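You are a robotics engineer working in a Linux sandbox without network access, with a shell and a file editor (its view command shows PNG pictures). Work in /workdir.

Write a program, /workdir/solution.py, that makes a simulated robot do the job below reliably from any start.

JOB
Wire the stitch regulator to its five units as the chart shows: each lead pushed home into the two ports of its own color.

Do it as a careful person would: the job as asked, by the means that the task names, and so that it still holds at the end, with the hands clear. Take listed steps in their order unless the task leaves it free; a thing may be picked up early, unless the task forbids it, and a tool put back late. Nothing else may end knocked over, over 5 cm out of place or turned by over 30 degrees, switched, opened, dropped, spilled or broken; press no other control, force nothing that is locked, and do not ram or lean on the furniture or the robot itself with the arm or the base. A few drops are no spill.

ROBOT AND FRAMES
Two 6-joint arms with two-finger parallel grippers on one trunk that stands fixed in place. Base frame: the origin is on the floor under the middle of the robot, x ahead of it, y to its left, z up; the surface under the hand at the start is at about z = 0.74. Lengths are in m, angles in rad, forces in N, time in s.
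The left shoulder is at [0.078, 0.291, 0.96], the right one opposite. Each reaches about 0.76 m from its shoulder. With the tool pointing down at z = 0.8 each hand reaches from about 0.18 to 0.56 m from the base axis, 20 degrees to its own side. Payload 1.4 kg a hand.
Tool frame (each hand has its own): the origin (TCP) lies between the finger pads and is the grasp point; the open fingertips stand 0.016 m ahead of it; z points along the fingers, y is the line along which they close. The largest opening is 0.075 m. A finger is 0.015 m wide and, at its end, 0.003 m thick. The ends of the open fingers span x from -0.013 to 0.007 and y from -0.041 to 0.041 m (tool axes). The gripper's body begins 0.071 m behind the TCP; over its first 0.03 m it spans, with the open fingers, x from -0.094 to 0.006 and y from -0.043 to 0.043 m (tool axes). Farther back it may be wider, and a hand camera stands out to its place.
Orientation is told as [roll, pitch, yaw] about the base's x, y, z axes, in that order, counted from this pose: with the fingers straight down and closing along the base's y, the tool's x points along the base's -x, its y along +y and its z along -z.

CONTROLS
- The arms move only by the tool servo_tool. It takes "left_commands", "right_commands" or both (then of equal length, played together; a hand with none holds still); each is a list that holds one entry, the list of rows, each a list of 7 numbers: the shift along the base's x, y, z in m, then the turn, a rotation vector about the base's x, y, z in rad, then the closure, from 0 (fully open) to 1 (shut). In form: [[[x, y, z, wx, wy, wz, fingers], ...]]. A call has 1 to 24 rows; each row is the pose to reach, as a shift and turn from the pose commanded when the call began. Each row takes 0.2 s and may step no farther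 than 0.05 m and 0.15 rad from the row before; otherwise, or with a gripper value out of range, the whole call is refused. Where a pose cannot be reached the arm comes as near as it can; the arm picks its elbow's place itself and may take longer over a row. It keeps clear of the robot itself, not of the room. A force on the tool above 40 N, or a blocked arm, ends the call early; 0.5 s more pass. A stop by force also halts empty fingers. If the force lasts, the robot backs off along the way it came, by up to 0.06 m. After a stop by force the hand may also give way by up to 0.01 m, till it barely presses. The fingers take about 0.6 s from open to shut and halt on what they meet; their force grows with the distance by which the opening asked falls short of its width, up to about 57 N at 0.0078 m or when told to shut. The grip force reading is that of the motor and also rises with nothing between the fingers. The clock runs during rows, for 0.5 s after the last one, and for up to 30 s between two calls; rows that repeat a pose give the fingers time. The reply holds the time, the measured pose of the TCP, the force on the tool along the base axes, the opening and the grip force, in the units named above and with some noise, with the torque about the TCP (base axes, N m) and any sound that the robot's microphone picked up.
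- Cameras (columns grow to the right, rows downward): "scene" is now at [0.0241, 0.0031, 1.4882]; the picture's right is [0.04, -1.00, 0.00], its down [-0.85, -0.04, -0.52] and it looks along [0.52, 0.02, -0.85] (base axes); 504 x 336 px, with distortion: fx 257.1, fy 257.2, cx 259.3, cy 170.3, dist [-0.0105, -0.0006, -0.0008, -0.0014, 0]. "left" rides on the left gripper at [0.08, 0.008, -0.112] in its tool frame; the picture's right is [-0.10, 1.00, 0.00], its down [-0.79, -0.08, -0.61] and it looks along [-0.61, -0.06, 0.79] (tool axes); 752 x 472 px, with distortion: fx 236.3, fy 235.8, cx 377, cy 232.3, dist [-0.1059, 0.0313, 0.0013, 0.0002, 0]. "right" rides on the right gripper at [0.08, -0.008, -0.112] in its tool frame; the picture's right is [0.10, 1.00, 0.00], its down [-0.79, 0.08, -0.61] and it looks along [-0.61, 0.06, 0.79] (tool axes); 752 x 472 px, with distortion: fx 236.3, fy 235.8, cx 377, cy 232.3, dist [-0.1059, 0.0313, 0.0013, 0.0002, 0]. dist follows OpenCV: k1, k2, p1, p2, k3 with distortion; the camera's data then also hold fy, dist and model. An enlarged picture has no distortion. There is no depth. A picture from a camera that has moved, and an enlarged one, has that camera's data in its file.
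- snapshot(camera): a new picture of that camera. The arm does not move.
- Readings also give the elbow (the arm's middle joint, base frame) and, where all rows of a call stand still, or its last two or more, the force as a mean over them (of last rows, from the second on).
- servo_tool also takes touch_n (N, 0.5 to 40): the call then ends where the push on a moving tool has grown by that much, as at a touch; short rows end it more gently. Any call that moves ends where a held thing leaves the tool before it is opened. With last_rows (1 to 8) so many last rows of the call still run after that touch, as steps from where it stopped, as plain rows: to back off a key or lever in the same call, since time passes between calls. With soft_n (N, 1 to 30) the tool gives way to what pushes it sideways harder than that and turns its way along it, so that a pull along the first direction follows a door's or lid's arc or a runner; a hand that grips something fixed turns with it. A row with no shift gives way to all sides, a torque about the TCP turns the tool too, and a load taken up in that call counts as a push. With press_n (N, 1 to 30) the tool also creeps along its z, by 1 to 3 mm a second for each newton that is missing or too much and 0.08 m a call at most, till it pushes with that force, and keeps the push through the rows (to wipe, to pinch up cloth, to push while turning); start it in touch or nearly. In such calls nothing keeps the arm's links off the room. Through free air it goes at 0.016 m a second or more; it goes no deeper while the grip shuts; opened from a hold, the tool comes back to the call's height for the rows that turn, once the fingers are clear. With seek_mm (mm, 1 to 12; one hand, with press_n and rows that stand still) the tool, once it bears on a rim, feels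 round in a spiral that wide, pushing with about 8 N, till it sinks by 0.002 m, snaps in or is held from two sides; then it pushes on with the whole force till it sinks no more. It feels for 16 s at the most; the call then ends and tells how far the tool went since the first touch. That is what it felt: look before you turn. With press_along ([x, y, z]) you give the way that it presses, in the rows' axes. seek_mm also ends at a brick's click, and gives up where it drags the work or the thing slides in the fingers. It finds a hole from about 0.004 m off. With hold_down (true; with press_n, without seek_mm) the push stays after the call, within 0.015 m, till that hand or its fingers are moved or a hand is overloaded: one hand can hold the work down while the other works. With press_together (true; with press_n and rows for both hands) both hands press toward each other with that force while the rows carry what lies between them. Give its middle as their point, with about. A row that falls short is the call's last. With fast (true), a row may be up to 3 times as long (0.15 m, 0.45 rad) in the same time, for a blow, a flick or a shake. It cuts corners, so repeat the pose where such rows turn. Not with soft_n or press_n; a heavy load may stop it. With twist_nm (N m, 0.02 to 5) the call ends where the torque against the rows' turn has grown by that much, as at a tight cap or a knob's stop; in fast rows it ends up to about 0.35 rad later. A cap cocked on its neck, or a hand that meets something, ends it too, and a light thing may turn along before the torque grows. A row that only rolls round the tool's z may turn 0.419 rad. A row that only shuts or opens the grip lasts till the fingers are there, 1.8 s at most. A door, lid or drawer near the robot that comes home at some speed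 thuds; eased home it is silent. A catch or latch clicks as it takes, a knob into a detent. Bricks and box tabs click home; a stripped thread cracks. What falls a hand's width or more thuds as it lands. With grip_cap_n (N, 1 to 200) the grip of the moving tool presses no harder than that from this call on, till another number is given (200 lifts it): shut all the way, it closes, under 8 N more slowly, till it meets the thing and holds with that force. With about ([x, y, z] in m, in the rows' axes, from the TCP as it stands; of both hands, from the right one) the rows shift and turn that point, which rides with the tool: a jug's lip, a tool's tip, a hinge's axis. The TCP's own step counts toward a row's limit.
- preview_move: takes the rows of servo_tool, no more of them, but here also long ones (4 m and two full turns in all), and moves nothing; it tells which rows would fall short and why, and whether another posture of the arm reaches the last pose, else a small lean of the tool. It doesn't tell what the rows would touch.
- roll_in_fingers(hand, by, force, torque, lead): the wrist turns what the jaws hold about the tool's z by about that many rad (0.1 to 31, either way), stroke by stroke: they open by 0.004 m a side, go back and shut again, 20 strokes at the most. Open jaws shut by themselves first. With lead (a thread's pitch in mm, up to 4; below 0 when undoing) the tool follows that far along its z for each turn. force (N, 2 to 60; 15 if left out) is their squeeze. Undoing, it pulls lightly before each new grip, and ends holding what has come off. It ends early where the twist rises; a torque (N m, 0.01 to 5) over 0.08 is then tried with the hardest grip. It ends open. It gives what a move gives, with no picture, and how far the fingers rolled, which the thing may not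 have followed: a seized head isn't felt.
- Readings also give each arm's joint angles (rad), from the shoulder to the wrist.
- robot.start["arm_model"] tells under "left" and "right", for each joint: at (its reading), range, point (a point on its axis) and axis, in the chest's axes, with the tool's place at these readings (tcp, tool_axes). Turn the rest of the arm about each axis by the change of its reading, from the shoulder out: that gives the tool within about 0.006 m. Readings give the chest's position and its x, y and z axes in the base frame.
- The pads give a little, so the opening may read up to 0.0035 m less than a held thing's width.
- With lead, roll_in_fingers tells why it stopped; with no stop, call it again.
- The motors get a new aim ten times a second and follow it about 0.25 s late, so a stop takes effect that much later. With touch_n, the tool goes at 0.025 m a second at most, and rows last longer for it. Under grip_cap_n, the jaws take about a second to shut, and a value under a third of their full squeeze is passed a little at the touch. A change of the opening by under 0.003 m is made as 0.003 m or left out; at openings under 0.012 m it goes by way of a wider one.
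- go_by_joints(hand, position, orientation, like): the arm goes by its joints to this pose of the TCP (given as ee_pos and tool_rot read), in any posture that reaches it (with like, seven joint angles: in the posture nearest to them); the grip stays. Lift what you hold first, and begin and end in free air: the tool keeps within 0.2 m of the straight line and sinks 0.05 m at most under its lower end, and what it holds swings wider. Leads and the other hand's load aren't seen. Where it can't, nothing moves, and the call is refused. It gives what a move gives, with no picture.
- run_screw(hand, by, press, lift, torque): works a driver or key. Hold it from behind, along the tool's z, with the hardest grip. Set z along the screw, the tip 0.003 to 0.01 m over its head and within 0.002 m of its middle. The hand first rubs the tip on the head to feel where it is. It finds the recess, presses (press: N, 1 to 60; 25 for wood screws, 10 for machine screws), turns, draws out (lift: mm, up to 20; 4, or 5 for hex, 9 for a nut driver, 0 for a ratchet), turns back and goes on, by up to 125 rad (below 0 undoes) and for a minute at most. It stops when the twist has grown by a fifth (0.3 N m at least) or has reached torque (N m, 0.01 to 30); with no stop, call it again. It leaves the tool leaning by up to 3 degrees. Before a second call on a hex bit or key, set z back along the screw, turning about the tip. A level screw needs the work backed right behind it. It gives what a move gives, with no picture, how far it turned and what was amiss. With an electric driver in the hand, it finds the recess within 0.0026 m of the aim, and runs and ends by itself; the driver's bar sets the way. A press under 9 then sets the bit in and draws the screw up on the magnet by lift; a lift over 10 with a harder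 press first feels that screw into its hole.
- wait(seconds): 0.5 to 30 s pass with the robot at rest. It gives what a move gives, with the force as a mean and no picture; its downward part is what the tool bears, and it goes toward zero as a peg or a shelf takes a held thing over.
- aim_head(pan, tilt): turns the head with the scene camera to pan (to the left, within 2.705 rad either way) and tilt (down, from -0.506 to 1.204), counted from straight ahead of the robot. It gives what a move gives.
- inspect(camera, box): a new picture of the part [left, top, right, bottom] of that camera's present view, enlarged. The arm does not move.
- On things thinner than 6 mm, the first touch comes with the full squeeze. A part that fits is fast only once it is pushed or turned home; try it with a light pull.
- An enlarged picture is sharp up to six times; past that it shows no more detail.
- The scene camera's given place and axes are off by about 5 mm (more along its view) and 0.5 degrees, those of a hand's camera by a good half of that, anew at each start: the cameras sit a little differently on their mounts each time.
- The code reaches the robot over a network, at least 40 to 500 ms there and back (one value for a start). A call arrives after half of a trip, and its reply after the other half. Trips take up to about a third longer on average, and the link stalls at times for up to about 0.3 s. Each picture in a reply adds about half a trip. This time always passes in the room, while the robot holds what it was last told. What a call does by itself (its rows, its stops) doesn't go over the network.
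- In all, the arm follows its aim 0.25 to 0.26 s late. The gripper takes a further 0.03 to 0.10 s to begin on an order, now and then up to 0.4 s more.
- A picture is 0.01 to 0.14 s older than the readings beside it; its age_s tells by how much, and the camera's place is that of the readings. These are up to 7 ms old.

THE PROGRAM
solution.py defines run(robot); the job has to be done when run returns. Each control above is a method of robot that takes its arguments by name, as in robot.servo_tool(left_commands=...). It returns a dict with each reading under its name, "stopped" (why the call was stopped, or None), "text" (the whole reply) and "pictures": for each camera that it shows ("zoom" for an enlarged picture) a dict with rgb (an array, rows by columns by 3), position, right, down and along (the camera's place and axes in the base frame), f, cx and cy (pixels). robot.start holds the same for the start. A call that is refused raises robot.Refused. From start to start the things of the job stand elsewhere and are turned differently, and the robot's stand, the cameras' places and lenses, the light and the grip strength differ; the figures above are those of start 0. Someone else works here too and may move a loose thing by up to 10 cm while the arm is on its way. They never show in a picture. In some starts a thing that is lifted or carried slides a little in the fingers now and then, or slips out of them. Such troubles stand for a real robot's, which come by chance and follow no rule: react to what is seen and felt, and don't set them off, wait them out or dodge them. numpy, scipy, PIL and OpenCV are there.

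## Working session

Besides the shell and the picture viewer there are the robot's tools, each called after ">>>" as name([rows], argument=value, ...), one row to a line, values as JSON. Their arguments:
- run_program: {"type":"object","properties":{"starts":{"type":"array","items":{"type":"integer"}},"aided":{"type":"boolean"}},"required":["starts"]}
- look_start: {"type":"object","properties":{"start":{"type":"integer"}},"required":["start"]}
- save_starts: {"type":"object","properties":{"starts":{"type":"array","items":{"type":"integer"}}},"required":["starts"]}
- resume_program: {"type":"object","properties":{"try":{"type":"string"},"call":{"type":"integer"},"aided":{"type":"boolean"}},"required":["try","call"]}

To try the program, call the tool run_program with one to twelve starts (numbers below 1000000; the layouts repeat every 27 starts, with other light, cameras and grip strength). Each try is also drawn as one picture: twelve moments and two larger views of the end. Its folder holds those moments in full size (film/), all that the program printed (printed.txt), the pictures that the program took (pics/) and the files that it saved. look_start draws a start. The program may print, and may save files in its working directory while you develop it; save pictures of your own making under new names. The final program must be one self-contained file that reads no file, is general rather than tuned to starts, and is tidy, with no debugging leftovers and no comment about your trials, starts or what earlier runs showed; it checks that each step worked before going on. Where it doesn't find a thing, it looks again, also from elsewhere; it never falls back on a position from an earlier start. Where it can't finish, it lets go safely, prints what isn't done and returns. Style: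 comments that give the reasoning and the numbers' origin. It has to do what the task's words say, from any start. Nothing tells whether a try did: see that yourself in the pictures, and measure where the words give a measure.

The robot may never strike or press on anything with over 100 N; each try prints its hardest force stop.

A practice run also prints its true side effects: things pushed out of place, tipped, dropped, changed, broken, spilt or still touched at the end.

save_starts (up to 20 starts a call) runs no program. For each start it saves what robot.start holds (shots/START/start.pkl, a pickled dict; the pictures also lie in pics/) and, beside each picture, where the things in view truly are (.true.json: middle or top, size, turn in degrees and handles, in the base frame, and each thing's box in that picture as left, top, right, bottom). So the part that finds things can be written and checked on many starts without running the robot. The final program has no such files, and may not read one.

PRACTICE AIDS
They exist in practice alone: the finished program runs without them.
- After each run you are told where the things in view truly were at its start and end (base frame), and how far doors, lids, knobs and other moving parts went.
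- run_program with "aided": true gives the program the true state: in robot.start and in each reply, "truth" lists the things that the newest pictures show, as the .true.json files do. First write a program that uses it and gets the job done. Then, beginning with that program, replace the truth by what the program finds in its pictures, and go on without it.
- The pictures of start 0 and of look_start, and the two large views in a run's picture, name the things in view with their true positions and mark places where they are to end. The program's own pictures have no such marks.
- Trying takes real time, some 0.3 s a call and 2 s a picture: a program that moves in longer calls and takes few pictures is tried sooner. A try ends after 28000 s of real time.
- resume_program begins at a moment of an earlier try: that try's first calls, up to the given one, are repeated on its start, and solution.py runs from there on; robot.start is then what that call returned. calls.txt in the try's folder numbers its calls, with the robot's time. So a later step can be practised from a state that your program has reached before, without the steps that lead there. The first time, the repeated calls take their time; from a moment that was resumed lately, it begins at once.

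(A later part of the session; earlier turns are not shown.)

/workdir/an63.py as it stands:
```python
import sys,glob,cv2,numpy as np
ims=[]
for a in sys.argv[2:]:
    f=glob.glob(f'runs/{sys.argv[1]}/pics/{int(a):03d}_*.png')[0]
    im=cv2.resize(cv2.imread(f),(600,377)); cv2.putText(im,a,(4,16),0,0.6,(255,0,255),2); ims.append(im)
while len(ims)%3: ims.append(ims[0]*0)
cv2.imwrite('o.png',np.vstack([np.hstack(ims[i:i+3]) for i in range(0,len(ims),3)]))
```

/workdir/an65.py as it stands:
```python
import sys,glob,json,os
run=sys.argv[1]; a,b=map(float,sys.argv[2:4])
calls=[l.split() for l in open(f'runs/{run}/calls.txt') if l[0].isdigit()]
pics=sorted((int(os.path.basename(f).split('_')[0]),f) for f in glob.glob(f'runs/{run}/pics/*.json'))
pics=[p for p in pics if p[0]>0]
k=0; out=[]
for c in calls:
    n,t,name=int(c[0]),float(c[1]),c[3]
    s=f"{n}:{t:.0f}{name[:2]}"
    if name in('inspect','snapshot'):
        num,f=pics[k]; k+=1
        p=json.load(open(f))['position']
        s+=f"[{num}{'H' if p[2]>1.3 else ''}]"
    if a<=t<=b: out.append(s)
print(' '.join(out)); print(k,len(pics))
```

```bash
cd /workdir && cmp solution.py runs/055_start1011/solution.py && echo "same as last run"; grep -nE "open\(|pickle|truth|DBG|note\(|note_|preset|start [0-9]|trial|earlier|TODO" solution.py; grep -nE "^(import|from) " solution.py; cat src/a_geo.py src/b_see.py src/d_fingers.py src/f_room.py | grep -v "#DBG"
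```

```text
same as last run
14:import itertools
15:from collections import Counter, defaultdict, namedtuple
16:from contextlib import suppress
18:import cv2
19:import numpy as np
20:from scipy.linalg import block_diag
21:from scipy.ndimage import gaussian_filter1d, map_coordinates
22:from scipy.spatial.distance import cdist
23:from scipy.spatial.transform import Rotation
"""Wires the stitch regulator to its five units: each lead goes into the two ports of its colour.

The job is a loop of single steps, each planned from a new look of the head over the table:
  - lay a plug so that a hand can take it pointing at its port, or clear it from under a lead to come;
  - take a plug, feel for the port's plate and mouth, and push until the catch snaps;
  - push once more on a plug that is seen to stand out.
A step that does not work out ends with the plug put down and the hand parked. The next look then finds
things as they are, which also covers plugs that have slipped, sprung back or been moved by someone else.

The arms' readings are some millimetres and degrees off, and a port takes a tip from 1.5 mm off. So each hand
steers by its own camera, which sees the fingers, the plug and the row of ports alike.
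Lengths are in metres and angles in radians, unless a line says otherwise.
"""
import itertools
from collections import Counter, defaultdict, namedtuple
from contextlib import suppress

import cv2
import numpy as np
from scipy.linalg import block_diag
from scipy.ndimage import gaussian_filter1d, map_coordinates
from scipy.spatial.distance import cdist
from scipy.spatial.transform import Rotation

# ---------------------------------------------------------------------------
# The things of the job, as measured in enlarged pictures
# ---------------------------------------------------------------------------
TABLE = 0.74
# The units stand fixed in one row. Each port: its colour and its place along the row,
# counted to the left from the regulator's middle port.
PORTS = [("black", 0.335), ("yellow", 0.255), ("green", 0.178),
         ("black", 0.100), ("yellow", 0.050), ("green", 0.0), ("blue", -0.050), ("red", -0.100),
         ("blue", -0.205), ("red", -0.315)]
PORT_Z = TABLE + 0.042
PLATE = np.array([0.01505, 0.01355])        # half width and height of a port's plate, inside its white frame
COLOURS = ["black", "yellow", "green", "blue", "red"]

# ---------------------------------------------------------------------------
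# Geometry
# ---------------------------------------------------------------------------
X, Y, Z = np.eye(3)
DOWN = np.diag([-1.0, 1.0, -1.0])           # the tool's axes at roll = pitch = yaw = 0


def turn(vector):
    return cv2.Rodrigues(np.asarray(vector, float))[0]


def turn_of(matrix):
    return Rotation.from_matrix(matrix).as_rotvec()


def unit(vector):
    return vector / np.linalg.norm(vector, axis=-1, keepdims=True)


def wrap(angle):
    return (angle + np.pi) % (2 * np.pi) - np.pi


class Pose:
    """A place p and axes R (as columns). Small changes are 6 numbers: a shift and a turn about p."""

    def __init__(self, p, R):
        self.p, self.R = np.array(p, float), np.array(R, float)

    def __matmul__(self, other):
        return Pose(self.p + self.R @ other.p, self.R @ other.R)

    def __call__(self, points):
        return np.asarray(points) @ self.R.T + self.p

    def __sub__(self, other):
        return np.r_[self.p - other.p, turn_of(self.R @ other.R.T)]

    def __add__(self, change):
        return Pose(self.p + change[:3], turn(change[3:]) @ self.R)

    def shifted(self, shift):
        return Pose(self.p + shift, self.R)

    def inv(self):
        return Pose(-self.R.T @ self.p, self.R.T)

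    def heading(self):
        return np.arctan2(self.R[1, 0], self.R[0, 0])


def level(p, heading):
    return Pose(p, turn(Z * heading))


def aim(p, yaw, pitch):
    """A tool pose: turned by yaw about the vertical, with the fingers leaning forward by pitch."""
    return Pose(p, turn(Z * yaw) @ turn(-Y * pitch) @ DOWN)

# ---------------------------------------------------------------------------
# Pictures
# ---------------------------------------------------------------------------
# Each colour's hue and half width of hue (degrees), and the saturation that it has at least.
HUES = {"yellow": (52, 26, 0.33), "green": (128, 42, 0.24), "blue": (218, 38, 0.3), "red": (356, 28, 0.35)}


class View:
    """A picture with its lens, and the camera's pose (axes: right, down, along)."""

    def __init__(self, picture, balance=None):
        rgb = np.asarray(picture["rgb"], "f4")[..., :3]
        if balance is None:
            # The light parts of a whole picture are mostly table, which is taken as grey.
            light = rgb.min(2)
            table = np.median(rgb[light >= np.percentile(light, 75)], axis=0) + 1
            balance = table.mean() / table
        self.rgb, self.balance = rgb * balance, balance
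        u, _, v = np.linalg.svd(np.array([picture["right"], picture["down"], picture["along"]], float).T)
        self.told = self.pose = Pose(picture["position"], u @ v)
        self.f = np.array([picture["f"], picture.get("fy", picture["f"])], float)
        self.centre = np.array([picture["cx"], picture["cy"]]) - 0.5     # given from the pixels' corners
        self.dist = np.array(picture.get("dist", np.zeros(5)), float)
        self.maps = {}

    def project(self, points, pose=None):
        pose = pose or self.pose
        seen = (np.asarray(points) - pose.p) @ pose.R
        depth = np.maximum(seen[..., 2], 1e-3)
        a, b = seen[..., 0] / depth, seen[..., 1] / depth
        k1, k2, p1, p2, _ = self.dist
        r = a * a + b * b
        gain = 1 + r * (k1 + r * k2) if k2 >= 0 else 1 + k1 * np.minimum(r, 4) + k2 * np.minimum(r, 4) ** 2
        return np.stack([a * gain + 2 * p1 * a * b + p2 * (r + 2 * a * a),
                         b * gain + p1 * (r + 2 * b * b) + 2 * p2 * a * b], -1) * self.f + self.centre

    def inside(self, uv, margin=1):
        height, width = self.rgb.shape[:2]
        return ((uv > margin) & (uv < np.array([width, height]) - 1 - margin)).all(-1)

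    def warp(self, image, points):
        uv = np.clip(self.project(points), -9, 9999).astype("f4")
        return cv2.remap(image, uv[..., 0], uv[..., 1], cv2.INTER_LINEAR), self.inside(uv)

    def map(self, name):
        """'white': the weakest channel. A colour's name: 0 to 1, how much each pixel has that colour."""
        if name not in self.maps:
            rgb = cv2.GaussianBlur(self.rgb, (0, 0), 0.6)
            if name == "white":
                value = rgb.min(2)
            else:
                # Saturation and hue, so that shade matters little; the 25 keeps the grain of dark parts out.
                strength = (rgb.max(2) - rgb.min(2)) / (rgb.max(2) + 25)
                hue, width, full = HUES[name]
                off = np.abs((cv2.cvtColor(rgb, cv2.COLOR_RGB2HSV)[..., 0] - hue + 180) % 360 - 180)
                value = np.clip(1.5 * strength / full - 0.5, 0, 1) * np.clip((width - off) / 10, 0, 1)
            self.maps[name] = value
        return self.maps[name]


class Camera:
    def __init__(self, robot, name):
        self.robot, self.name, self.lens = robot, name, None

    def whole(self):
        picture = self.robot.snapshot(camera=self.name)["pictures"][self.name]
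        self.lens = View(picture, self.lens and self.lens.balance)
        return self.lens

    def enlarged(self, pose, at, zoom):
        """An enlarged picture round a point, for a camera that now has this pose."""
        size = np.array(self.lens.rgb.shape[1::-1])
        half = size / (2 * zoom)
        middle = np.clip(self.lens.project(at, pose), half, size - half)
        box = [int(v) for v in (*(middle - half), *(middle + half))]
        return View(self.robot.inspect(camera=self.name, box=box)["pictures"]["zoom"], self.lens.balance)


def sample(image, uv):
    return map_coordinates(image, [uv[..., 1], uv[..., 0]], order=1, mode="nearest")


def solve(residual, spread, information, start=None, steps=6):
    """Robust Gauss-Newton. residual(x) has errors of about spread, with outliers; x has the prior mean 0
    and the given information matrix. Returns x, the data's own information and the last residuals."""
    x = np.zeros(len(information)) if start is None else np.array(start, float)
    for _ in range(steps):
        r = residual(x)
        J = np.stack([residual(x + d) - r for d in np.eye(len(x)) * 1e-6], 1) / 1e-6
        weight = 1 / (spread ** 2 + r ** 2)
        H = J.T @ (J * weight[:, None])
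        x = x - np.linalg.solve(H + information, J.T @ (weight * r) + information @ x)
    return x, H, residual(x)


def best_fit(fits):
    """Of pairs (pose, share of an outline that fits), the one with the largest share."""
    return max(fits, key=lambda fit: fit[1])


def information_of(*deviations):
    return np.diag(1 / np.hstack(deviations) ** 2)


def strongest(profiles, offsets):
    """Where each profile peaks (between its samples, by a parabola), and how high."""
    rows = np.arange(len(profiles))
    k = profiles[:, 1:-1].argmax(1) + 1
    a, b, c = profiles[rows, k - 1], profiles[rows, k], profiles[rows, k + 1]
    between = np.clip(0.5 * (a - c) / np.minimum(a - 2 * b + c, -1e-9), -1, 1)
    return offsets[k] + between * (offsets[1] - offsets[0]), np.where((b >= a) & (b >= c), b, 0)


# ---------------------------------------------------------------------------
# The row of ports. Its frame: origin in the regulator's middle port, x into the ports, y along the row.
# ---------------------------------------------------------------------------
def plate_spots(view, row, reach):
    """The middles of the coloured plates, each sought within reach of where it is expected."""
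    step = 0.001
    span = np.arange(-reach - 0.02, reach + 0.02 + step / 2, step)
    a, b = np.abs(np.meshgrid(*[np.arange(-0.02, 0.02 + step / 2, step)] * 2))
    ring = ((a < PLATE[0]) & (b < PLATE[1]) & ((a > 0.006) | (b > 0.004))).astype("f4")
    pattern = ring / ring.sum() - (1 - ring) / (1 - ring).sum()
    points, spots = [], []
    for colour, along in PORTS:
        if colour == "black":
            continue
        ys, zs = np.meshgrid(span + along, span)
        flat, _ = view.warp(view.map(colour), row(np.stack([0 * ys, ys, zs], -1)))
        _, score, _, (i, k) = cv2.minMaxLoc(cv2.matchTemplate(flat, pattern, cv2.TM_CCORR))
        if score > 0.45:
            points.append(row([0, along, 0]))
            spots.append(view.project(row([0, along + i * step - reach, k * step - reach])))
    return np.array(points), np.array(spots)


def frame_edges(view, row, pose, reach):
    """Points on the inner edge of the plates' white frames: the model's point, the pixel found for it,
    the edge's normal there, and 2 * port + (1 if upright). Only edges with the plate's colour inside and
    white outside count."""
    t = np.linspace(-0.85, 0.85, 8)
    sides = [((s, u), (s, 0)) for s in (-1, 1) for u in t] + [((u, s), (0, s)) for s in (-1, 1) for u in t]
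    spot = np.array([[0, along + a * PLATE[0], b * PLATE[1]] for _, along in PORTS for (a, b), _ in sides])
    out = np.array([[0, a, b] for _ in PORTS for _, (a, b) in sides], float)
    port = np.repeat(np.arange(len(PORTS)), len(sides))
    offsets = np.arange(-reach, reach + 1e-9, 0.0001)
    uv = view.project(row(spot[:, None] + offsets[:, None] * out[:, None]), pose)
    white = view.map("white")
    found, rise = strongest(gaussian_filter1d(sample(white, uv), 2, axis=1, order=1), offsets)

    def pixel(shift):
        return view.project(row(spot + (found + shift)[:, None] * out), pose)

    edge, inner, line = pixel(0), pixel(-0.0017), pixel(0.0006)
    good = view.inside(uv).all(1) & (rise > 0) & (sample(white, line) > 1.25 * sample(white, inner) + 8)
    good &= np.linalg.norm(edge - inner, axis=1) > 0.7
    colours = np.array([colour for colour, _ in PORTS])[port]
    for colour in COLOURS[1:]:
        has = sample(view.map(colour), inner) > 0.3
        good &= np.where(colours == colour, has, ~has | (colours != "black"))
    good &= (colours != "black") | (sample(white, pixel(0.0026)) < 0.8 * sample(white, line))
    tangent = view.project(row(spot + found[:, None] * out + 1e-3 * np.cross(out, X)), pose) - edge
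    normal = unit(tangent[:, ::-1] * [1, -1] + 1e-9)
    normal *= np.sign((normal * (edge - inner)).sum(1, keepdims=True))
    return row(spot)[good], edge[good], normal[good], (2 * port + (out[:, 1] != 0))[good]


def fit_row(view, row, covariance, reach=0.0):
    """The camera's pose as the ports show it. Returns the change of view.pose, the picture's information
    on it and the number of edge points that fit at each port; None if too little of the row is seen."""
    prior = np.linalg.inv(covariance)
    change = np.zeros(6)
    if reach:
        points, spots = plate_spots(view, row, reach)
        if len(points):
            pixel = view.f[0] / np.linalg.norm(points - view.pose.p, axis=1)
            change, _, _ = solve(lambda x: ((view.project(points, view.pose + x) - spots) / pixel[:, None]).ravel(),
                                 0.002, prior, steps=12)
    # Blur draws the thin frame's inner edge inward; that shift, in pixels, is fitted as a seventh number.
    prior, change = block_diag(prior, 4.0 if view.dist.any() else 50.0), np.r_[change, 0]
    for band in (0.005, 0.003, 0.0015, 0.0012):
        points, edge, normal, kind = frame_edges(view, row, view.pose + change[:6], band)
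        if len(points) < 16:
            return None
        spread = max(0.35, 0.12 * band * view.f[0] / np.linalg.norm(points - view.pose.p, axis=1).min())
        change, H, error = solve(lambda x: ((view.project(points, view.pose + x[:6]) - edge) * normal).sum(1) - x[6],
                                 spread, prior, change, 4)
    fitting = np.abs(error) < 0.8
    fits = np.bincount(kind[fitting], minlength=2 * len(PORTS)).reshape(-1, 2).min(1)    # both ways, at each port
    information = H[:6, :6] - np.outer(H[:6, 6], H[6, :6]) / (H[6, 6] + prior[6, 6])
    return (change[:6], information, fits) if (fits >= 4).sum() >= 2 and fitting.mean() > 0.7 else None

# ---------------------------------------------------------------------------
# The hand's own fingers tell where its camera really sits.
# ---------------------------------------------------------------------------
OPENING = 0.075


def finger_outline(eye):
    """The open fingers' ends as seen from eye, tool frame: points, outward directions and the outline's
    directions. The lines, in mm, are a finger's outer edge, its end and the front edge of its pad."""
    lines = 0.001 * np.array([[(5.3, 44.5, -11.2), (5.3, 40.2, 12.8)], [(5.3, 39.8, 14.6), (5.3, 38.9, 14.6)],
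                              [(4.8, 36.7, 12.3), (-5.0, 36.7, 12.1)]])
    points, outs, alongs = [], [], []
    for sign, ((a, b), count) in itertools.product((1, -1), zip(lines, (20, 8, 14))):
        points.append(np.linspace(a, b, count) * [1, sign, 1])
        alongs.append(np.tile(unit(b - a) * [1, sign, 1], (count, 1)))
        outs.append(sign * unit(np.cross(points[-1] - eye, alongs[-1])))
    return np.vstack(points), np.vstack(outs), np.vstack(alongs)


def fit_fingers(view, tool):
    """The true pose of the tool, given one that may be some mm off, and the share of the outline that fits."""
    eye = tool.inv()(view.pose.p)
    points, outs, alongs = finger_outline(eye)
    light = np.log(cv2.GaussianBlur(view.rgb.max(2), (0, 0), 0.7) + 15)

    def contrast(shifts):
        inner, outer = [sample(light, view.project(tool(shifts[:, None] + points + s * outs))) for s in (-0.001, 0.001)]
        return np.clip(outer - inner, 0, 0.5).mean(1)

    def moved(x):
        return tool @ Pose(x[:3], turn(x[3:]))

    def refined(shift):
        change = np.r_[shift, 0, 0, 0]
        for band in (0.0015, 0.001, 0.0007):
            offsets = np.arange(-band, band + 1e-9, 0.0001)
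            uv = view.project(moved(change)(points[:, None] + offsets[:, None] * outs[:, None]))
            found, rise = strongest(gaussian_filter1d(sample(light, uv), 1.5, axis=1, order=1), offsets)
            spot = points + found[:, None] * outs
            edge = view.project(moved(change)(spot))
            normal = unit((view.project(moved(change)(spot + 1e-3 * alongs)) - edge)[:, ::-1] * [1, -1])
            good = rise > 0.02
            change, _, error = solve(lambda x: ((view.project(moved(x)(points)) - edge) * normal).sum(1)[good], 0.6,
                                     information_of([0.006] * 3, [0.001] * 3), change, 4)
        return moved(change), (np.abs(error) < 1.0).sum() / len(points)

    # The camera's seat is specified to about 3 mm, and more along its view; the search spans four times that.
    span = np.arange(-0.012, 0.0121, 0.0007)
    sideways = np.array(list(itertools.product(span, span))) @ [Y, unit(np.cross(Y, eye))]
    layers = [sideways + along * unit(eye) for along in np.arange(-0.0175, 0.0176, 0.0025)]
    shifts = np.array([layer[contrast(layer).argmax()] for layer in layers])
    return best_fit(refined(shift) for shift in shifts[np.argsort(contrast(shifts))[-4:]])

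# ---------------------------------------------------------------------------
# The head's camera: where the row stands, and where the plugs lie
# ---------------------------------------------------------------------------
HEAD_POSES = [(0, 0.95), (0, 0.85), (0.12, 1.05), (-0.12, 1.0)]     # pan, tilt


def search_row(view):
    """The row's rough pose: the level one within the arms' reach, facing the robot, that puts most colour
    onto its plates."""
    xs, ys, headings = np.meshgrid(np.arange(0.42, 0.68, 0.004), np.arange(-0.3, 0.3, 0.004),
                                   np.radians(np.arange(-12, 13, 1.5)))
    score = 0
    for colour, along in PORTS:
        if colour != "black":
            image = cv2.GaussianBlur(view.map(colour), (0, 0), 1.5)
            spots = np.stack([xs - along * np.sin(headings), ys + along * np.cos(headings), 0 * xs + PORT_Z], -1)
            score = score + np.minimum(sample(image, view.project(spots)), 0.7)
    best = np.unravel_index(score.argmax(), score.shape)
    return level([xs[best], ys[best], PORT_Z], headings[best]) if score[best] > 2.0 else None


class Head:
    """The scene camera. Its own small error of pose is learnt together with the row's pose."""

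    def __init__(self, robot):
        self.robot, self.camera, self.error = robot, Camera(robot, "scene"), np.zeros(6)
        self.aimed = None

    def aim(self, number):
        pose = HEAD_POSES[number % len(HEAD_POSES)]
        if pose != self.aimed:
            self.robot.aim_head(pan=pose[0], tilt=pose[1])
            self.aimed = pose
            self.look()

    def look(self, at=None, zoom=1):
        view = self.camera.whole() if zoom == 1 else self.camera.enlarged(self.camera.lens.told + self.error, at, zoom)
        view.pose = view.told + self.error
        return view

    def find_row(self):
        row = search_row(self.camera.lens)
        if row is None:
            return None
        views = [self.look(row([0, along, 0]), 4) for along in (0.13, -0.14)]
        sights = [(view, *plate_spots(view, row, 0.015)) for view in views]
        if min(len(points) for _, points, _ in sights) < 3:
            return None

        def moved(x):
            return level(row.p + np.r_[x[6:8], 0], row.heading() + x[8])

        def misses(x):
            return np.concatenate([(view.project(moved(x)(row.inv()(points)), view.told + x[:6]) - spots).ravel()
                                   for view, points, spots in sights])

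        # The camera is specified to about 5 mm and half a degree.
        x, _, error = solve(misses, 1.0, information_of([0.005] * 3, [0.009] * 3, 0.05, 0.05, 0.2), steps=10)
        self.error = x[:6]
        return moved(x) if np.median(np.abs(error)) < 1.5 else None
```

>>> run_program(starts=[999,1012,1014,1015,1016,1013,1017,1025,2001,2009], aided=false)

```text
start 999: the program ran to its end; ended at 1165 s after 688 calls; force stops 0; side effects: none; picture: runs/056_start999/film.png
truly, at the start (base frame, m): black lead middle [0.439, 0.34, 0.743]; black plug middle [0.357, 0.412, 0.747], turned 72.0 degrees; black plug middle [0.33, 0.332, 0.747], turned 72.0 degrees; yellow lead middle [0.517, 0.195, 0.743]; yellow plug middle [0.426, 0.207, 0.747], turned 121.0 degrees; yellow plug middle [0.47, 0.135, 0.747], turned 121.0 degrees; green lead middle [0.534, 0.041, 0.754]; green plug middle [0.492, 0.065, 0.747], turned 84.0 degrees; green plug middle [0.484, -0.018, 0.747], turned 84.0 degrees; blue lead middle [0.423, -0.13, 0.743]; blue plug middle [0.334, -0.068, 0.747], turned 78.0 degrees; blue plug middle [0.316, -0.15, 0.747], turned 78.0 degrees; red lead middle [0.494, -0.267, 0.743]; red plug middle [0.389, -0.3, 0.747], turned 126.0 degrees; red plug middle [0.439, -0.368, 0.747], turned 126.0 degrees
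truly, at the end (base frame, m): black lead middle [0.474, 0.276, 0.761]; black plug middle [0.53, 0.385, 0.782], turned -90.0 degrees; black plug middle [0.53, 0.15, 0.782], turned -90.0 degrees; yellow lead middle [0.516, 0.201, 0.76]; yellow plug middle [0.531, 0.305, 0.782], turned -90.0 degrees; yellow plug middle [0.531, 0.1, 0.782], turned -90.0 degrees; green lead middle [0.498, 0.12, 0.78]; green plug middle [0.531, 0.228, 0.782], turned -90.0 degrees; green plug middle [0.531, 0.05, 0.782], turned -90.0 degrees; blue lead middle [0.507, -0.056, 0.761]; blue plug middle [0.529, 0.0, 0.782], turned -90.0 degrees; blue plug middle [0.53, -0.155, 0.782], turned -90.0 degrees; red lead middle [0.476, -0.164, 0.762]; red plug middle [0.54, -0.05, 0.782], turned -90.0 degrees; red plug middle [0.54, -0.265, 0.782], turned -90.0 degrees
Setback with the red lead: the fingers do not hold the plug alone
Setback with the green lead: no free way
Setback with the green lead: the fingers do not hold the plug alone
All ten plugs are home.

start 1012: the program ran to its end; ended at 1114 s after 593 calls; force stops 0; side effects: none; picture: runs/056_start1012/film.png
truly, at the start (base frame, m): black lead middle [0.47, 0.327, 0.746]; black plug middle [0.447, 0.404, 0.747], turned 59.0 degrees; black plug middle [0.404, 0.332, 0.747], turned 59.0 degrees; yellow lead middle [0.414, 0.248, 0.743]; yellow plug middle [0.304, 0.285, 0.747], turned 103.0 degrees; yellow plug middle [0.323, 0.204, 0.747], turned 103.0 degrees; green lead middle [0.473, 0.04, 0.743]; green plug middle [0.406, 0.072, 0.747], turned 85.0 degrees; green plug middle [0.399, -0.012, 0.747], turned 85.0 degrees; blue lead middle [0.359, -0.06, 0.743]; blue plug middle [0.257, -0.008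, 0.747], turned 95.0 degrees; blue plug middle [0.264, -0.091, 0.747], turned 95.0 degrees; red lead middle [0.449, -0.304, 0.743]; red plug middle [0.357, -0.27, 0.747], turned 80.0 degrees; red plug middle [0.342, -0.353, 0.747], turned 80.0 degrees; quilting thread cone middle [0.425, 0.6, 0.79], turned -90.0 degrees
truly, at the end (base frame, m): black lead middle [0.437, 0.258, 0.762]; black plug middle [0.48, 0.151, 0.782], turned -92.0 degrees; black plug middle [0.48, 0.385, 0.782], turned -90.0 degrees; yellow lead middle [0.436, 0.205, 0.76]; yellow plug middle [0.481, 0.305, 0.782], turned -90.0 degrees; yellow plug middle [0.481, 0.1, 0.782], turned -90.0 degrees; green lead middle [0.446, 0.145, 0.761]; green plug middle [0.481, 0.228, 0.782], turned -90.0 degrees; green plug middle [0.481, 0.05, 0.782], turned -90.0 degrees; blue lead middle [0.45, -0.061, 0.762]; blue plug middle [0.479, 0.0, 0.782], turned -90.0 degrees; blue plug middle [0.479, -0.155, 0.782], turned -90.0 degrees; red lead middle [0.415, -0.164, 0.76]; red plug middle [0.49, -0.05, 0.782], turned -90.0 degrees; red plug middle [0.49, -0.265, 0.782], turned -90.0 degrees
All ten plugs are home.

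start 1014: the program ran to its end; ended at 956 s after 514 calls; force stops 0; side effects: none; picture: runs/056_start1014/film.png
truly, at the start (base frame, m): black lead middle [0.474, 0.329, 0.747]; black plug middle [0.431, 0.433, 0.747], turned 84.0 degrees; black plug middle [0.422, 0.349, 0.747], turned 84.0 degrees; yellow lead middle [0.422, 0.21, 0.743]; yellow plug middle [0.312, 0.21, 0.747], turned 112.0 degrees; yellow plug middle [0.344, 0.132, 0.747], turned 112.0 degrees; green lead middle [0.413, 0.062, 0.743]; green plug middle [0.304, 0.079, 0.747], turned 104.0 degrees; green plug middle [0.324, -0.002, 0.747], turned 104.0 degrees; blue lead middle [0.458, -0.164, 0.743]; blue plug middle [0.404, -0.125, 0.747], turned 59.0 degrees; blue plug middle [0.36, -0.197, 0.747], turned 59.0 degrees; red lead middle [0.455, -0.33, 0.743]; red plug middle [0.36, -0.322, 0.747], turned 93.0 degrees; red plug middle [0.364, -0.406, 0.747], turned 93.0 degrees
truly, at the end (base frame, m): black lead middle [0.44, 0.22, 0.771]; black plug middle [0.48, 0.335, 0.782], turned -90.0 degrees; black plug middle [0.48, 0.1, 0.782], turned -90.0 degrees; yellow lead middle [0.456, 0.158, 0.761]; yellow plug middle [0.481, 0.255, 0.782], turned -90.0 degrees; yellow plug middle [0.482, 0.05, 0.782], turned -90.0 degrees; green lead middle [0.388, 0.089, 0.76]; green plug middle [0.482, 0.0, 0.782], turned -90.0 degrees; green plug middle [0.481, 0.178, 0.782], turned -90.0 degrees; blue lead middle [0.47, -0.134, 0.761]; blue plug middle [0.479, -0.05, 0.782], turned -89.0 degrees; blue plug middle [0.48, -0.205, 0.782], turned -90.0 degrees; red lead middle [0.414, -0.214, 0.761]; red plug middle [0.49, -0.1, 0.782], turned -90.0 degrees; red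 plug middle [0.49, -0.315, 0.782], turned -90.0 degrees; quilting thread cone middle [0.425, 0.55, 0.79], turned -90.0 degrees
All ten plugs are home.

start 1015: the program ran to its end; ended at 958 s after 602 calls; force stops 0; side effects: none; picture: runs/056_start1015/film.png
truly, at the start (base frame, m): black lead middle [0.469, 0.372, 0.743]; black plug middle [0.361, 0.359, 0.747], turned 120.0 degrees; black plug middle [0.403, 0.286, 0.747], turned 120.0 degrees; yellow lead middle [0.463, 0.078, 0.743]; yellow plug middle [0.379, 0.138, 0.747], turned 82.0 degrees; yellow plug middle [0.345, 0.05, 0.747], turned 86.0 degrees; green lead middle [0.476, 0.064, 0.744]; green plug middle [0.367, 0.092, 0.747], turned 97.0 degrees; green plug middle [0.383, 0.009, 0.747], turned 98.0 degrees; blue lead middle [0.518, -0.094, 0.743]; blue plug middle [0.437, -0.046, 0.747], turned 95.0 degrees; blue plug middle [0.444, -0.129, 0.747], turned 95.0 degrees; red lead middle [0.518, -0.27, 0.743]; red plug middle [0.453, -0.239, 0.747], turned 69.0 degrees; red plug middle [0.423, -0.317, 0.747], turned 69.0 degrees
truly, at the end (base frame, m): black lead middle [0.508, 0.269, 0.761]; black plug middle [0.53, 0.385, 0.782], turned -90.0 degrees; black plug middle [0.53, 0.15, 0.782], turned -90.0 degrees; yellow lead middle [0.5, 0.203, 0.76]; yellow plug middle [0.531, 0.305, 0.782], turned -90.0 degrees; yellow plug middle [0.531, 0.1, 0.782], turned -91.0 degrees; green lead middle [0.455, 0.145, 0.768]; green plug middle [0.531, 0.05, 0.782], turned -90.0 degrees; green plug middle [0.531, 0.228, 0.782], turned -90.0 degrees; blue lead middle [0.504, -0.075, 0.758]; blue plug middle [0.529, 0.0, 0.782], turned -90.0 degrees; blue plug middle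 [0.529, -0.155, 0.783], turned -90.0 degrees; red lead middle [0.478, -0.157, 0.764]; red plug middle [0.54, -0.05, 0.782], turned -90.0 degrees; red plug middle [0.54, -0.265, 0.782], turned 73.0 degrees
All ten plugs are home.

start 1016: the program ran to its end; ended at 1129 s after 679 calls; force stops 0; side effects: none; picture: runs/056_start1016/film.png
truly, at the start (base frame, m): black lead middle [0.477, 0.397, 0.743]; black plug middle [0.419, 0.436, 0.747], turned 89.0 degrees; black plug middle [0.417, 0.352, 0.747], turned 89.0 degrees; yellow lead middle [0.389, 0.259, 0.743]; yellow plug middle [0.295, 0.317, 0.747], turned 81.0 degrees; yellow plug middle [0.282, 0.234, 0.747], turned 81.0 degrees; green lead middle [0.451, 0.106, 0.743]; green plug middle [0.343, 0.12, 0.747], turned 127.0 degrees; green plug middle [0.394, 0.053, 0.748], turned 127.0 degrees; blue lead middle [0.377, 0.042, 0.743]; blue plug middle [0.269, 0.035, 0.747], turned 116.0 degrees; blue plug middle [0.306, -0.04, 0.747], turned 116.0 degrees; red lead middle [0.459, -0.21, 0.743]; red plug middle [0.354, -0.216, 0.747], turned 121.0 degrees; red plug middle [0.398, -0.288, 0.747], turned 121.0 degrees
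truly, at the end (base frame, m): black lead middle [0.423, 0.316, 0.757]; black plug middle [0.48, 0.2, 0.782], turned -91.0 degrees; black plug middle [0.48, 0.435, 0.782], turned -89.0 degrees; yellow lead middle [0.419, 0.239, 0.759]; yellow plug middle [0.481, 0.355, 0.782], turned -90.0 degrees; yellow plug middle [0.481, 0.15, 0.782], turned -90.0 degrees; green lead middle [0.403, 0.213, 0.758]; green plug middle [0.481, 0.1, 0.782], turned -90.0 degrees; green plug middle [0.481, 0.278, 0.782], turned -90.0 degrees; blue lead middle [0.454, -0.009, 0.763]; blue plug middle [0.479, 0.05, 0.782], turned -90.0 degrees; blue plug middle [0.479, -0.105, 0.782], turned -90.0 degrees; red lead middle [0.419, -0.111, 0.759]; red plug middle [0.49, 0.0, 0.782], turned -90.0 degrees; red plug middle [0.49, -0.215, 0.782], turned -90.0 degrees
Setback with the black lead: the plug did not go in
All ten plugs are home.

start 1013: the program ran to its end; ended at 1130 s after 608 calls; force stops 0; side effects: none; picture: runs/056_start1013/film.png
truly, at the start (base frame, m): black lead middle [0.461, 0.364, 0.743]; black plug middle [0.37, 0.425, 0.747], turned 79.0 degrees; black plug middle [0.354, 0.342, 0.747], turned 79.0 degrees; yellow lead middle [0.511, 0.246, 0.744]; yellow plug middle [0.443, 0.236, 0.747], turned 129.0 degrees; yellow plug middle [0.496, 0.171, 0.747], turned 129.0 degrees; green lead middle [0.531, 0.044, 0.743]; green plug middle [0.475, 0.071, 0.747], turned 100.0 degrees; green plug middle [0.489, -0.012, 0.747], turned 100.0 degrees; blue lead middle [0.518, -0.156, 0.743]; blue plug middle [0.462, -0.168, 0.747], turned 91.0 degrees; blue plug middle [0.463, -0.252, 0.747], turned 91.0 degrees; red lead middle [0.464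, -0.263, 0.743]; red plug middle [0.349, -0.261, 0.747], turned 111.0 degrees; red plug middle [0.379, -0.339, 0.747], turned 111.0 degrees
truly, at the end (base frame, m): black lead middle [0.468, 0.277, 0.761]; black plug middle [0.53, 0.385, 0.782], turned -90.0 degrees; black plug middle [0.53, 0.15, 0.782], turned -90.0 degrees; yellow lead middle [0.477, 0.186, 0.769]; yellow plug middle [0.531, 0.305, 0.782], turned -90.0 degrees; yellow plug middle [0.531, 0.101, 0.782], turned -91.0 degrees; green lead middle [0.474, 0.163, 0.771]; green plug middle [0.531, 0.051, 0.782], turned -92.0 degrees; green plug middle [0.531, 0.228, 0.782], turned -90.0 degrees; blue lead middle [0.493, -0.081, 0.761]; blue plug middle [0.529, 0.0, 0.782], turned -90.0 degrees; blue plug middle [0.53, -0.155, 0.782], turned -90.0 degrees; red lead middle [0.483, -0.152, 0.761]; red plug middle [0.54, -0.05, 0.782], turned -90.0 degrees; red plug middle [0.54, -0.265, 0.782], turned -90.0 degrees
All ten plugs are home.

start 1017: the program ran to its end; ended at 1087 s after 687 calls; force stops 0; side effects: none; picture: runs/056_start1017/film.png
truly, at the start (base frame, m): black lead middle [0.515, 0.269, 0.743]; black plug middle [0.432, 0.334, 0.747], turned 94.0 degrees; black plug middle [0.438, 0.251, 0.747], turned 94.0 degrees; yellow lead middle [0.521, 0.117, 0.744]; yellow plug middle [0.439, 0.166, 0.747], turned 122.0 degrees; yellow plug middle [0.483, 0.095, 0.747], turned 122.0 degrees; green lead middle [0.527, -0.053, 0.743]; green plug middle [0.461, -0.019, 0.747], turned 96.0 degrees; green plug middle [0.47, -0.102, 0.747], turned 96.0 degrees; blue lead middle [0.526, -0.216, 0.743]; blue plug middle [0.487, -0.184, 0.747], turned 82.0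 degrees; blue plug middle [0.475, -0.267, 0.747], turned 82.0 degrees; red lead middle [0.518, -0.398, 0.743]; red plug middle [0.45, -0.39, 0.747], turned 79.0 degrees; red plug middle [0.434, -0.473, 0.747], turned 79.0 degrees
truly, at the end (base frame, m): black lead middle [0.469, 0.169, 0.763]; black plug middle [0.53, 0.285, 0.782], turned -90.0 degrees; black plug middle [0.53, 0.05, 0.782], turned -90.0 degrees; yellow lead middle [0.503, 0.085, 0.76]; yellow plug middle [0.531, 0.205, 0.782], turned -90.0 degrees; yellow plug middle [0.531, 0.0, 0.782], turned -90.0 degrees; green lead middle [0.493, 0.077, 0.761]; green plug middle [0.531, -0.05, 0.782], turned 90.0 degrees; green plug middle [0.531, 0.128, 0.782], turned -90.0 degrees; blue lead middle [0.487, -0.17, 0.766]; blue plug middle [0.529, -0.1, 0.782], turned -90.0 degrees; blue plug middle [0.529, -0.255, 0.782], turned -90.0 degrees; red lead middle [0.483, -0.259, 0.776]; red plug middle [0.54, -0.15, 0.782], turned -90.0 degrees; red plug middle [0.54, -0.365, 0.782], turned -90.0 degrees; quilting thread cone middle [0.475, 0.5, 0.79], turned -90.0 degrees
Setback with the yellow lead: the fingers do not hold the plug alone
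Setback with the yellow lead: the fingers do not hold the plug alone
All ten plugs are home.

start 1025: the program ran to its end; ended at 1771 s after 1037 calls; force stops 1, the hardest at 40 N; side effects: none; picture: runs/056_start1025/film.png
truly, at the start (base frame, m): black lead middle [0.461, 0.33, 0.743]; black plug middle [0.373, 0.398, 0.747], turned 105.0 degrees; black plug middle [0.395, 0.317, 0.747], turned 105.0 degrees; yellow lead middle [0.446, 0.15, 0.743]; yellow plug middle [0.341, 0.178, 0.747], turned 102.0 degrees; yellow plug middle [0.358, 0.096, 0.747], turned 102.0 degrees; green lead middle [0.471, -0.068, 0.744]; green plug middle [0.426, -0.063, 0.747], turned 68.0 degrees; green plug middle [0.395, -0.141, 0.747], turned 68.0 degrees; blue lead middle [0.417, -0.052, 0.743]; blue plug middle [0.315, -0.016, 0.747], turned 93.0 degrees; blue plug middle [0.32, -0.1, 0.747], turned 93.0 degrees; red lead middle [0.452, -0.336, 0.743]; red plug middle [0.353, -0.332, 0.747], turned 97.0 degrees; red plug middle [0.364, -0.416, 0.747], turned 97.0 degrees
truly, at the end (base frame, m): black lead middle [0.449, 0.214, 0.76]; black plug middle [0.48, 0.335, 0.782], turned -90.0 degrees; black plug middle [0.48, 0.1, 0.782], turned -90.0 degrees; yellow lead middle [0.461, 0.151, 0.76]; yellow plug middle [0.481, 0.254, 0.782], turned -88.0 degrees; yellow plug middle [0.482, 0.05, 0.782], turned -90.0 degrees; green lead middle [0.396, 0.065, 0.762]; green plug middle [0.481, 0.0, 0.782], turned -90.0 degrees; green plug middle [0.481, 0.178, 0.782], turned -90.0 degrees; blue lead middle [0.218, -0.422, 0.668]; blue plug middle [0.324, -0.477, 0.749], turned -30.0 degrees; red lead middle [0.412, -0.214, 0.759]; red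 plug middle [0.49, -0.1, 0.782], turned -90.0 degrees; red plug middle [0.49, -0.315, 0.782], turned -90.0 degrees; quilting thread cone middle [0.425, 0.55, 0.79], turned -90.0 degrees
Setback with the yellow lead: the fingers do not hold the plug alone
Setback with the green lead: the fingers do not hold the plug alone
Setback with the green lead: the plug is not where it was seen
Setback with the green lead: stopped in row 2 (left hand): the force on the tool passed its limit at 40 N (the readings are from after the stop); the commanded pose is now the measured one
Setback with the blue lead: out of reach
Not done: the blue lead is not home in the regulator; the blue lead is not home in its unit.

start 2001: the program ran to its end; ended at 1020 s after 587 calls; force stops 0; side effects: none; picture: runs/056_start2001/film.png
truly, at the start (base frame, m): black lead middle [0.438, 0.276, 0.743]; black plug middle [0.344, 0.331, 0.747], turned 84.0 degrees; black plug middle [0.334, 0.248, 0.747], turned 82.0 degrees; yellow lead middle [0.476, 0.113, 0.743]; yellow plug middle [0.395, 0.152, 0.747], turned 113.0 degrees; yellow plug middle [0.428, 0.075, 0.747], turned 113.0 degrees; green lead middle [0.474, -0.055, 0.743]; green plug middle [0.402, -0.033, 0.747], turned 110.0 degrees; green plug middle [0.43, -0.112, 0.747], turned 110.0 degrees; blue lead middle [0.444, -0.205, 0.743]; blue plug middle [0.342, -0.182, 0.747], turned 102.0 degrees; blue plug middle [0.36, -0.264, 0.747], turned 102.0 degrees; red lead middle [0.447, -0.34, 0.743]; red plug middle [0.333, -0.331, 0.747], turned 120.0 degrees; red plug middle [0.376, -0.404, 0.747], turned 120.0 degrees; quilting thread cone middle [0.425, 0.5, 0.79], turned -90.0 degrees
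truly, at the end (base frame, m): black lead middle [0.446, 0.165, 0.761]; black plug middle [0.48, 0.285, 0.782], turned -90.0 degrees; black plug middle [0.48, 0.05, 0.782], turned -90.0 degrees; yellow lead middle [0.464, 0.099, 0.761]; yellow plug middle [0.481, 0.205, 0.782], turned -90.0 degrees; yellow plug middle [0.481, 0.0, 0.782], turned -90.0 degrees; green lead middle [0.424, 0.028, 0.771]; green plug middle [0.482, 0.128, 0.782], turned -90.0 degrees; green plug middle [0.481, -0.05, 0.782], turned -90.0 degrees; blue lead middle [0.466, -0.197, 0.762]; blue plug middle [0.479, -0.1, 0.782], turned -90.0 degrees; blue plug middle [0.48, -0.255, 0.782], turned -90.0 degrees; red lead middle [0.402, -0.25, 0.765]; red plug middle [0.49, -0.365, 0.782], turned -90.0 degrees; red plug middle [0.49, -0.15, 0.782], turned -90.0 degrees; quilting thread cone middle [0.425, 0.5, 0.79], turned -90.0 degrees
All ten plugs are home.

start 2009: the program ran to its end; ended at 897 s after 582 calls; force stops 0; side effects: none; picture: runs/056_start2009/film.png
truly, at the start (base frame, m): black lead middle [0.468, 0.395, 0.743]; black plug middle [0.386, 0.425, 0.747], turned 99.0 degrees; black plug middle [0.398, 0.342, 0.747], turned 99.0 degrees; yellow lead middle [0.408, 0.226, 0.743]; yellow plug middle [0.314, 0.284, 0.747], turned 80.0 degrees; yellow plug middle [0.3, 0.202, 0.747], turned 80.0 degrees; green lead middle [0.45, 0.102, 0.743]; green plug middle [0.342, 0.114, 0.747], turned 116.0 degrees; green plug middle [0.379, 0.039, 0.747], turned 116.0 degrees; blue lead middle [0.433, -0.016, 0.743]; blue plug middle [0.326, -0.03, 0.747], turned 120.0 degrees; blue plug middle [0.367, -0.103, 0.747], turned 120.0 degrees; red lead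 middle [0.469, -0.194, 0.743]; red plug middle [0.373, -0.165, 0.747], turned 113.0 degrees; red plug middle [0.405, -0.243, 0.747], turned 113.0 degrees
truly, at the end (base frame, m): black lead middle [0.436, 0.317, 0.758]; black plug middle [0.48, 0.435, 0.782], turned -90.0 degrees; black plug middle [0.48, 0.2, 0.782], turned -90.0 degrees; yellow lead middle [0.423, 0.266, 0.763]; yellow plug middle [0.482, 0.355, 0.782], turned -90.0 degrees; yellow plug middle [0.482, 0.15, 0.782], turned -90.0 degrees; green lead middle [0.452, 0.222, 0.77]; green plug middle [0.482, 0.1, 0.782], turned 90.0 degrees; green plug middle [0.482, 0.278, 0.782], turned -90.0 degrees; blue lead middle [0.386, -0.025, 0.76]; blue plug middle [0.479, -0.105, 0.782], turned -90.0 degrees; blue plug middle [0.479, 0.05, 0.782], turned -90.0 degrees; red lead middle [0.428, -0.113, 0.769]; red plug middle [0.49, 0.0, 0.782], turned -90.0 degrees; red plug middle [0.49, -0.215, 0.782], turned -90.0 degrees
Setback with the green lead: the fingers do not hold the plug alone
All ten plugs are home.
```

```bash
cd /workdir; python3 an65.py 056_start1025 0 1800 | tr ' ' '\n' | grep H | awk 'NR%3==2' | tr '\n' ' '
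```

```text
5:6in[6H] 30:35in[35H] 46:65in[55H] 84:121in[101H] 125:181in[149H] 141:208in[167H] 172:255in[201H] 210:310in[243H] 226:337in[261H] 242:364in[278H] 285:424in[324H] 301:455in[341H] 337:509in[379H] 366:552in[410H] 386:581in[431H] 412:620in[458H] 454:685in[502H] 470:716in[519H] 519:789in[570H] 563:853in[615H] 579:882in[632H] 595:908in[648H] 610:933in[664H] 625:956in[679H] 641:981in[696H] 656:1009in[711H] 674:1036in[730H] 689:1061in[745H] 704:1086in[761H] 719:1119in[776H] 734:1145in[792H] 749:1170in[807H] 764:1202in[823H] 779:1228in[838H] 794:1260in[854H] 809:1292in[869H] 824:1322in[884H] 839:1354in[900H] 854:1386in[915H] 869:1419in[931H] 885:1452in[947H] 901:1488in[964H] 916:1523in[979H] 931:1557in[994H] 946:1593in[1010H] 961:1626in[1025H] 976:1660in[1041H] 992:1694in[1057H] 1007:1728in[1073H] 1016:1750in[1082H] 1020:1754in[1086H] 1024:1758sn[1090H] 1027:1761in[1093H] 1031:1765in[1097H] 1035:1769in[1101H] 
```

View /workdir/runs/056_start1025/film.png

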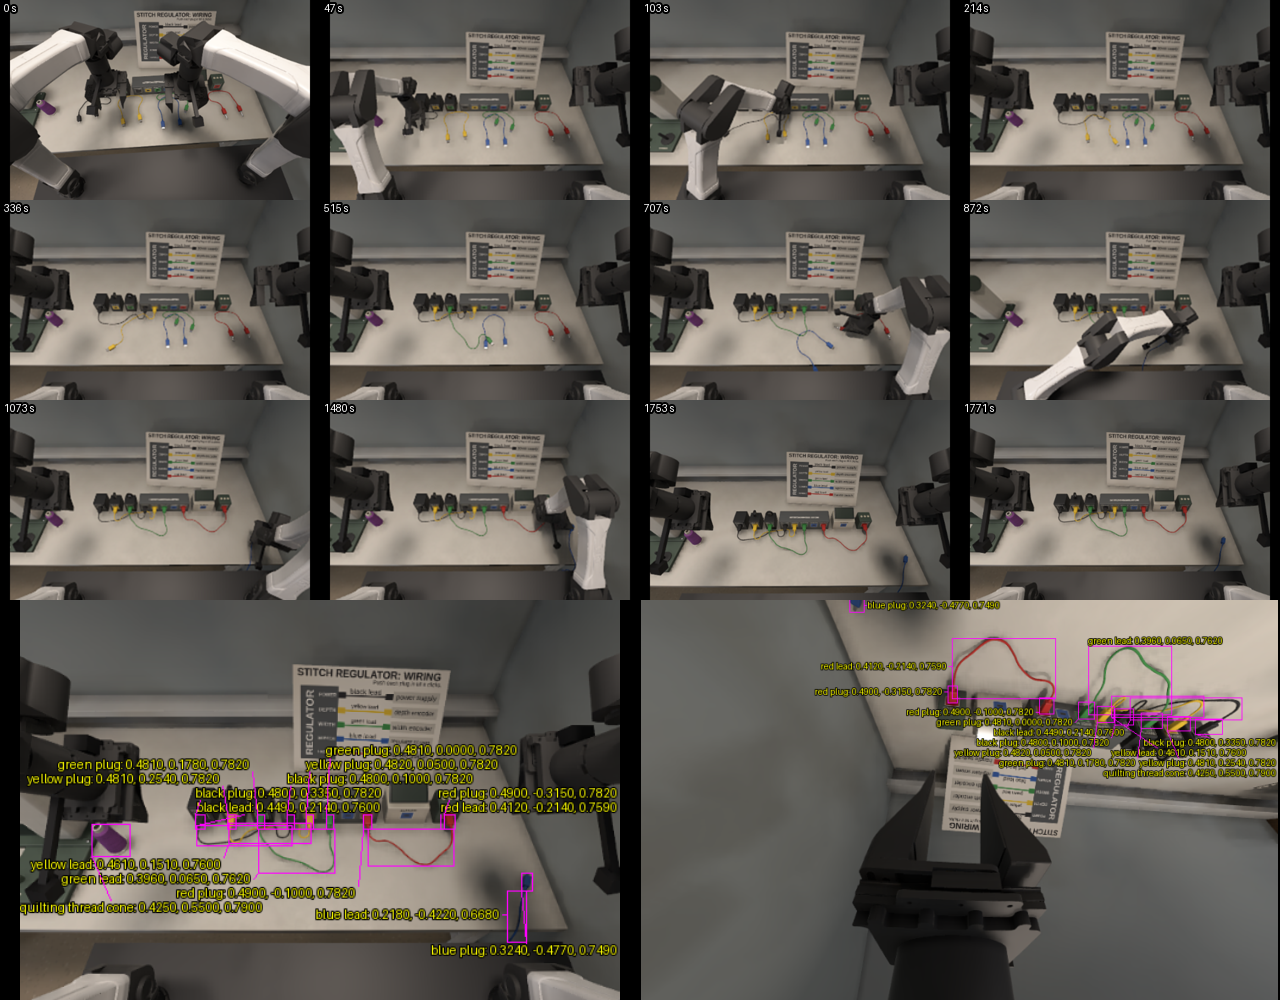

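```bash
cd /workdir && python3 an63.py 056_start1025 431 458 502 615 632 633 649 665 680 697 712 731
```

```text
(no output)
```

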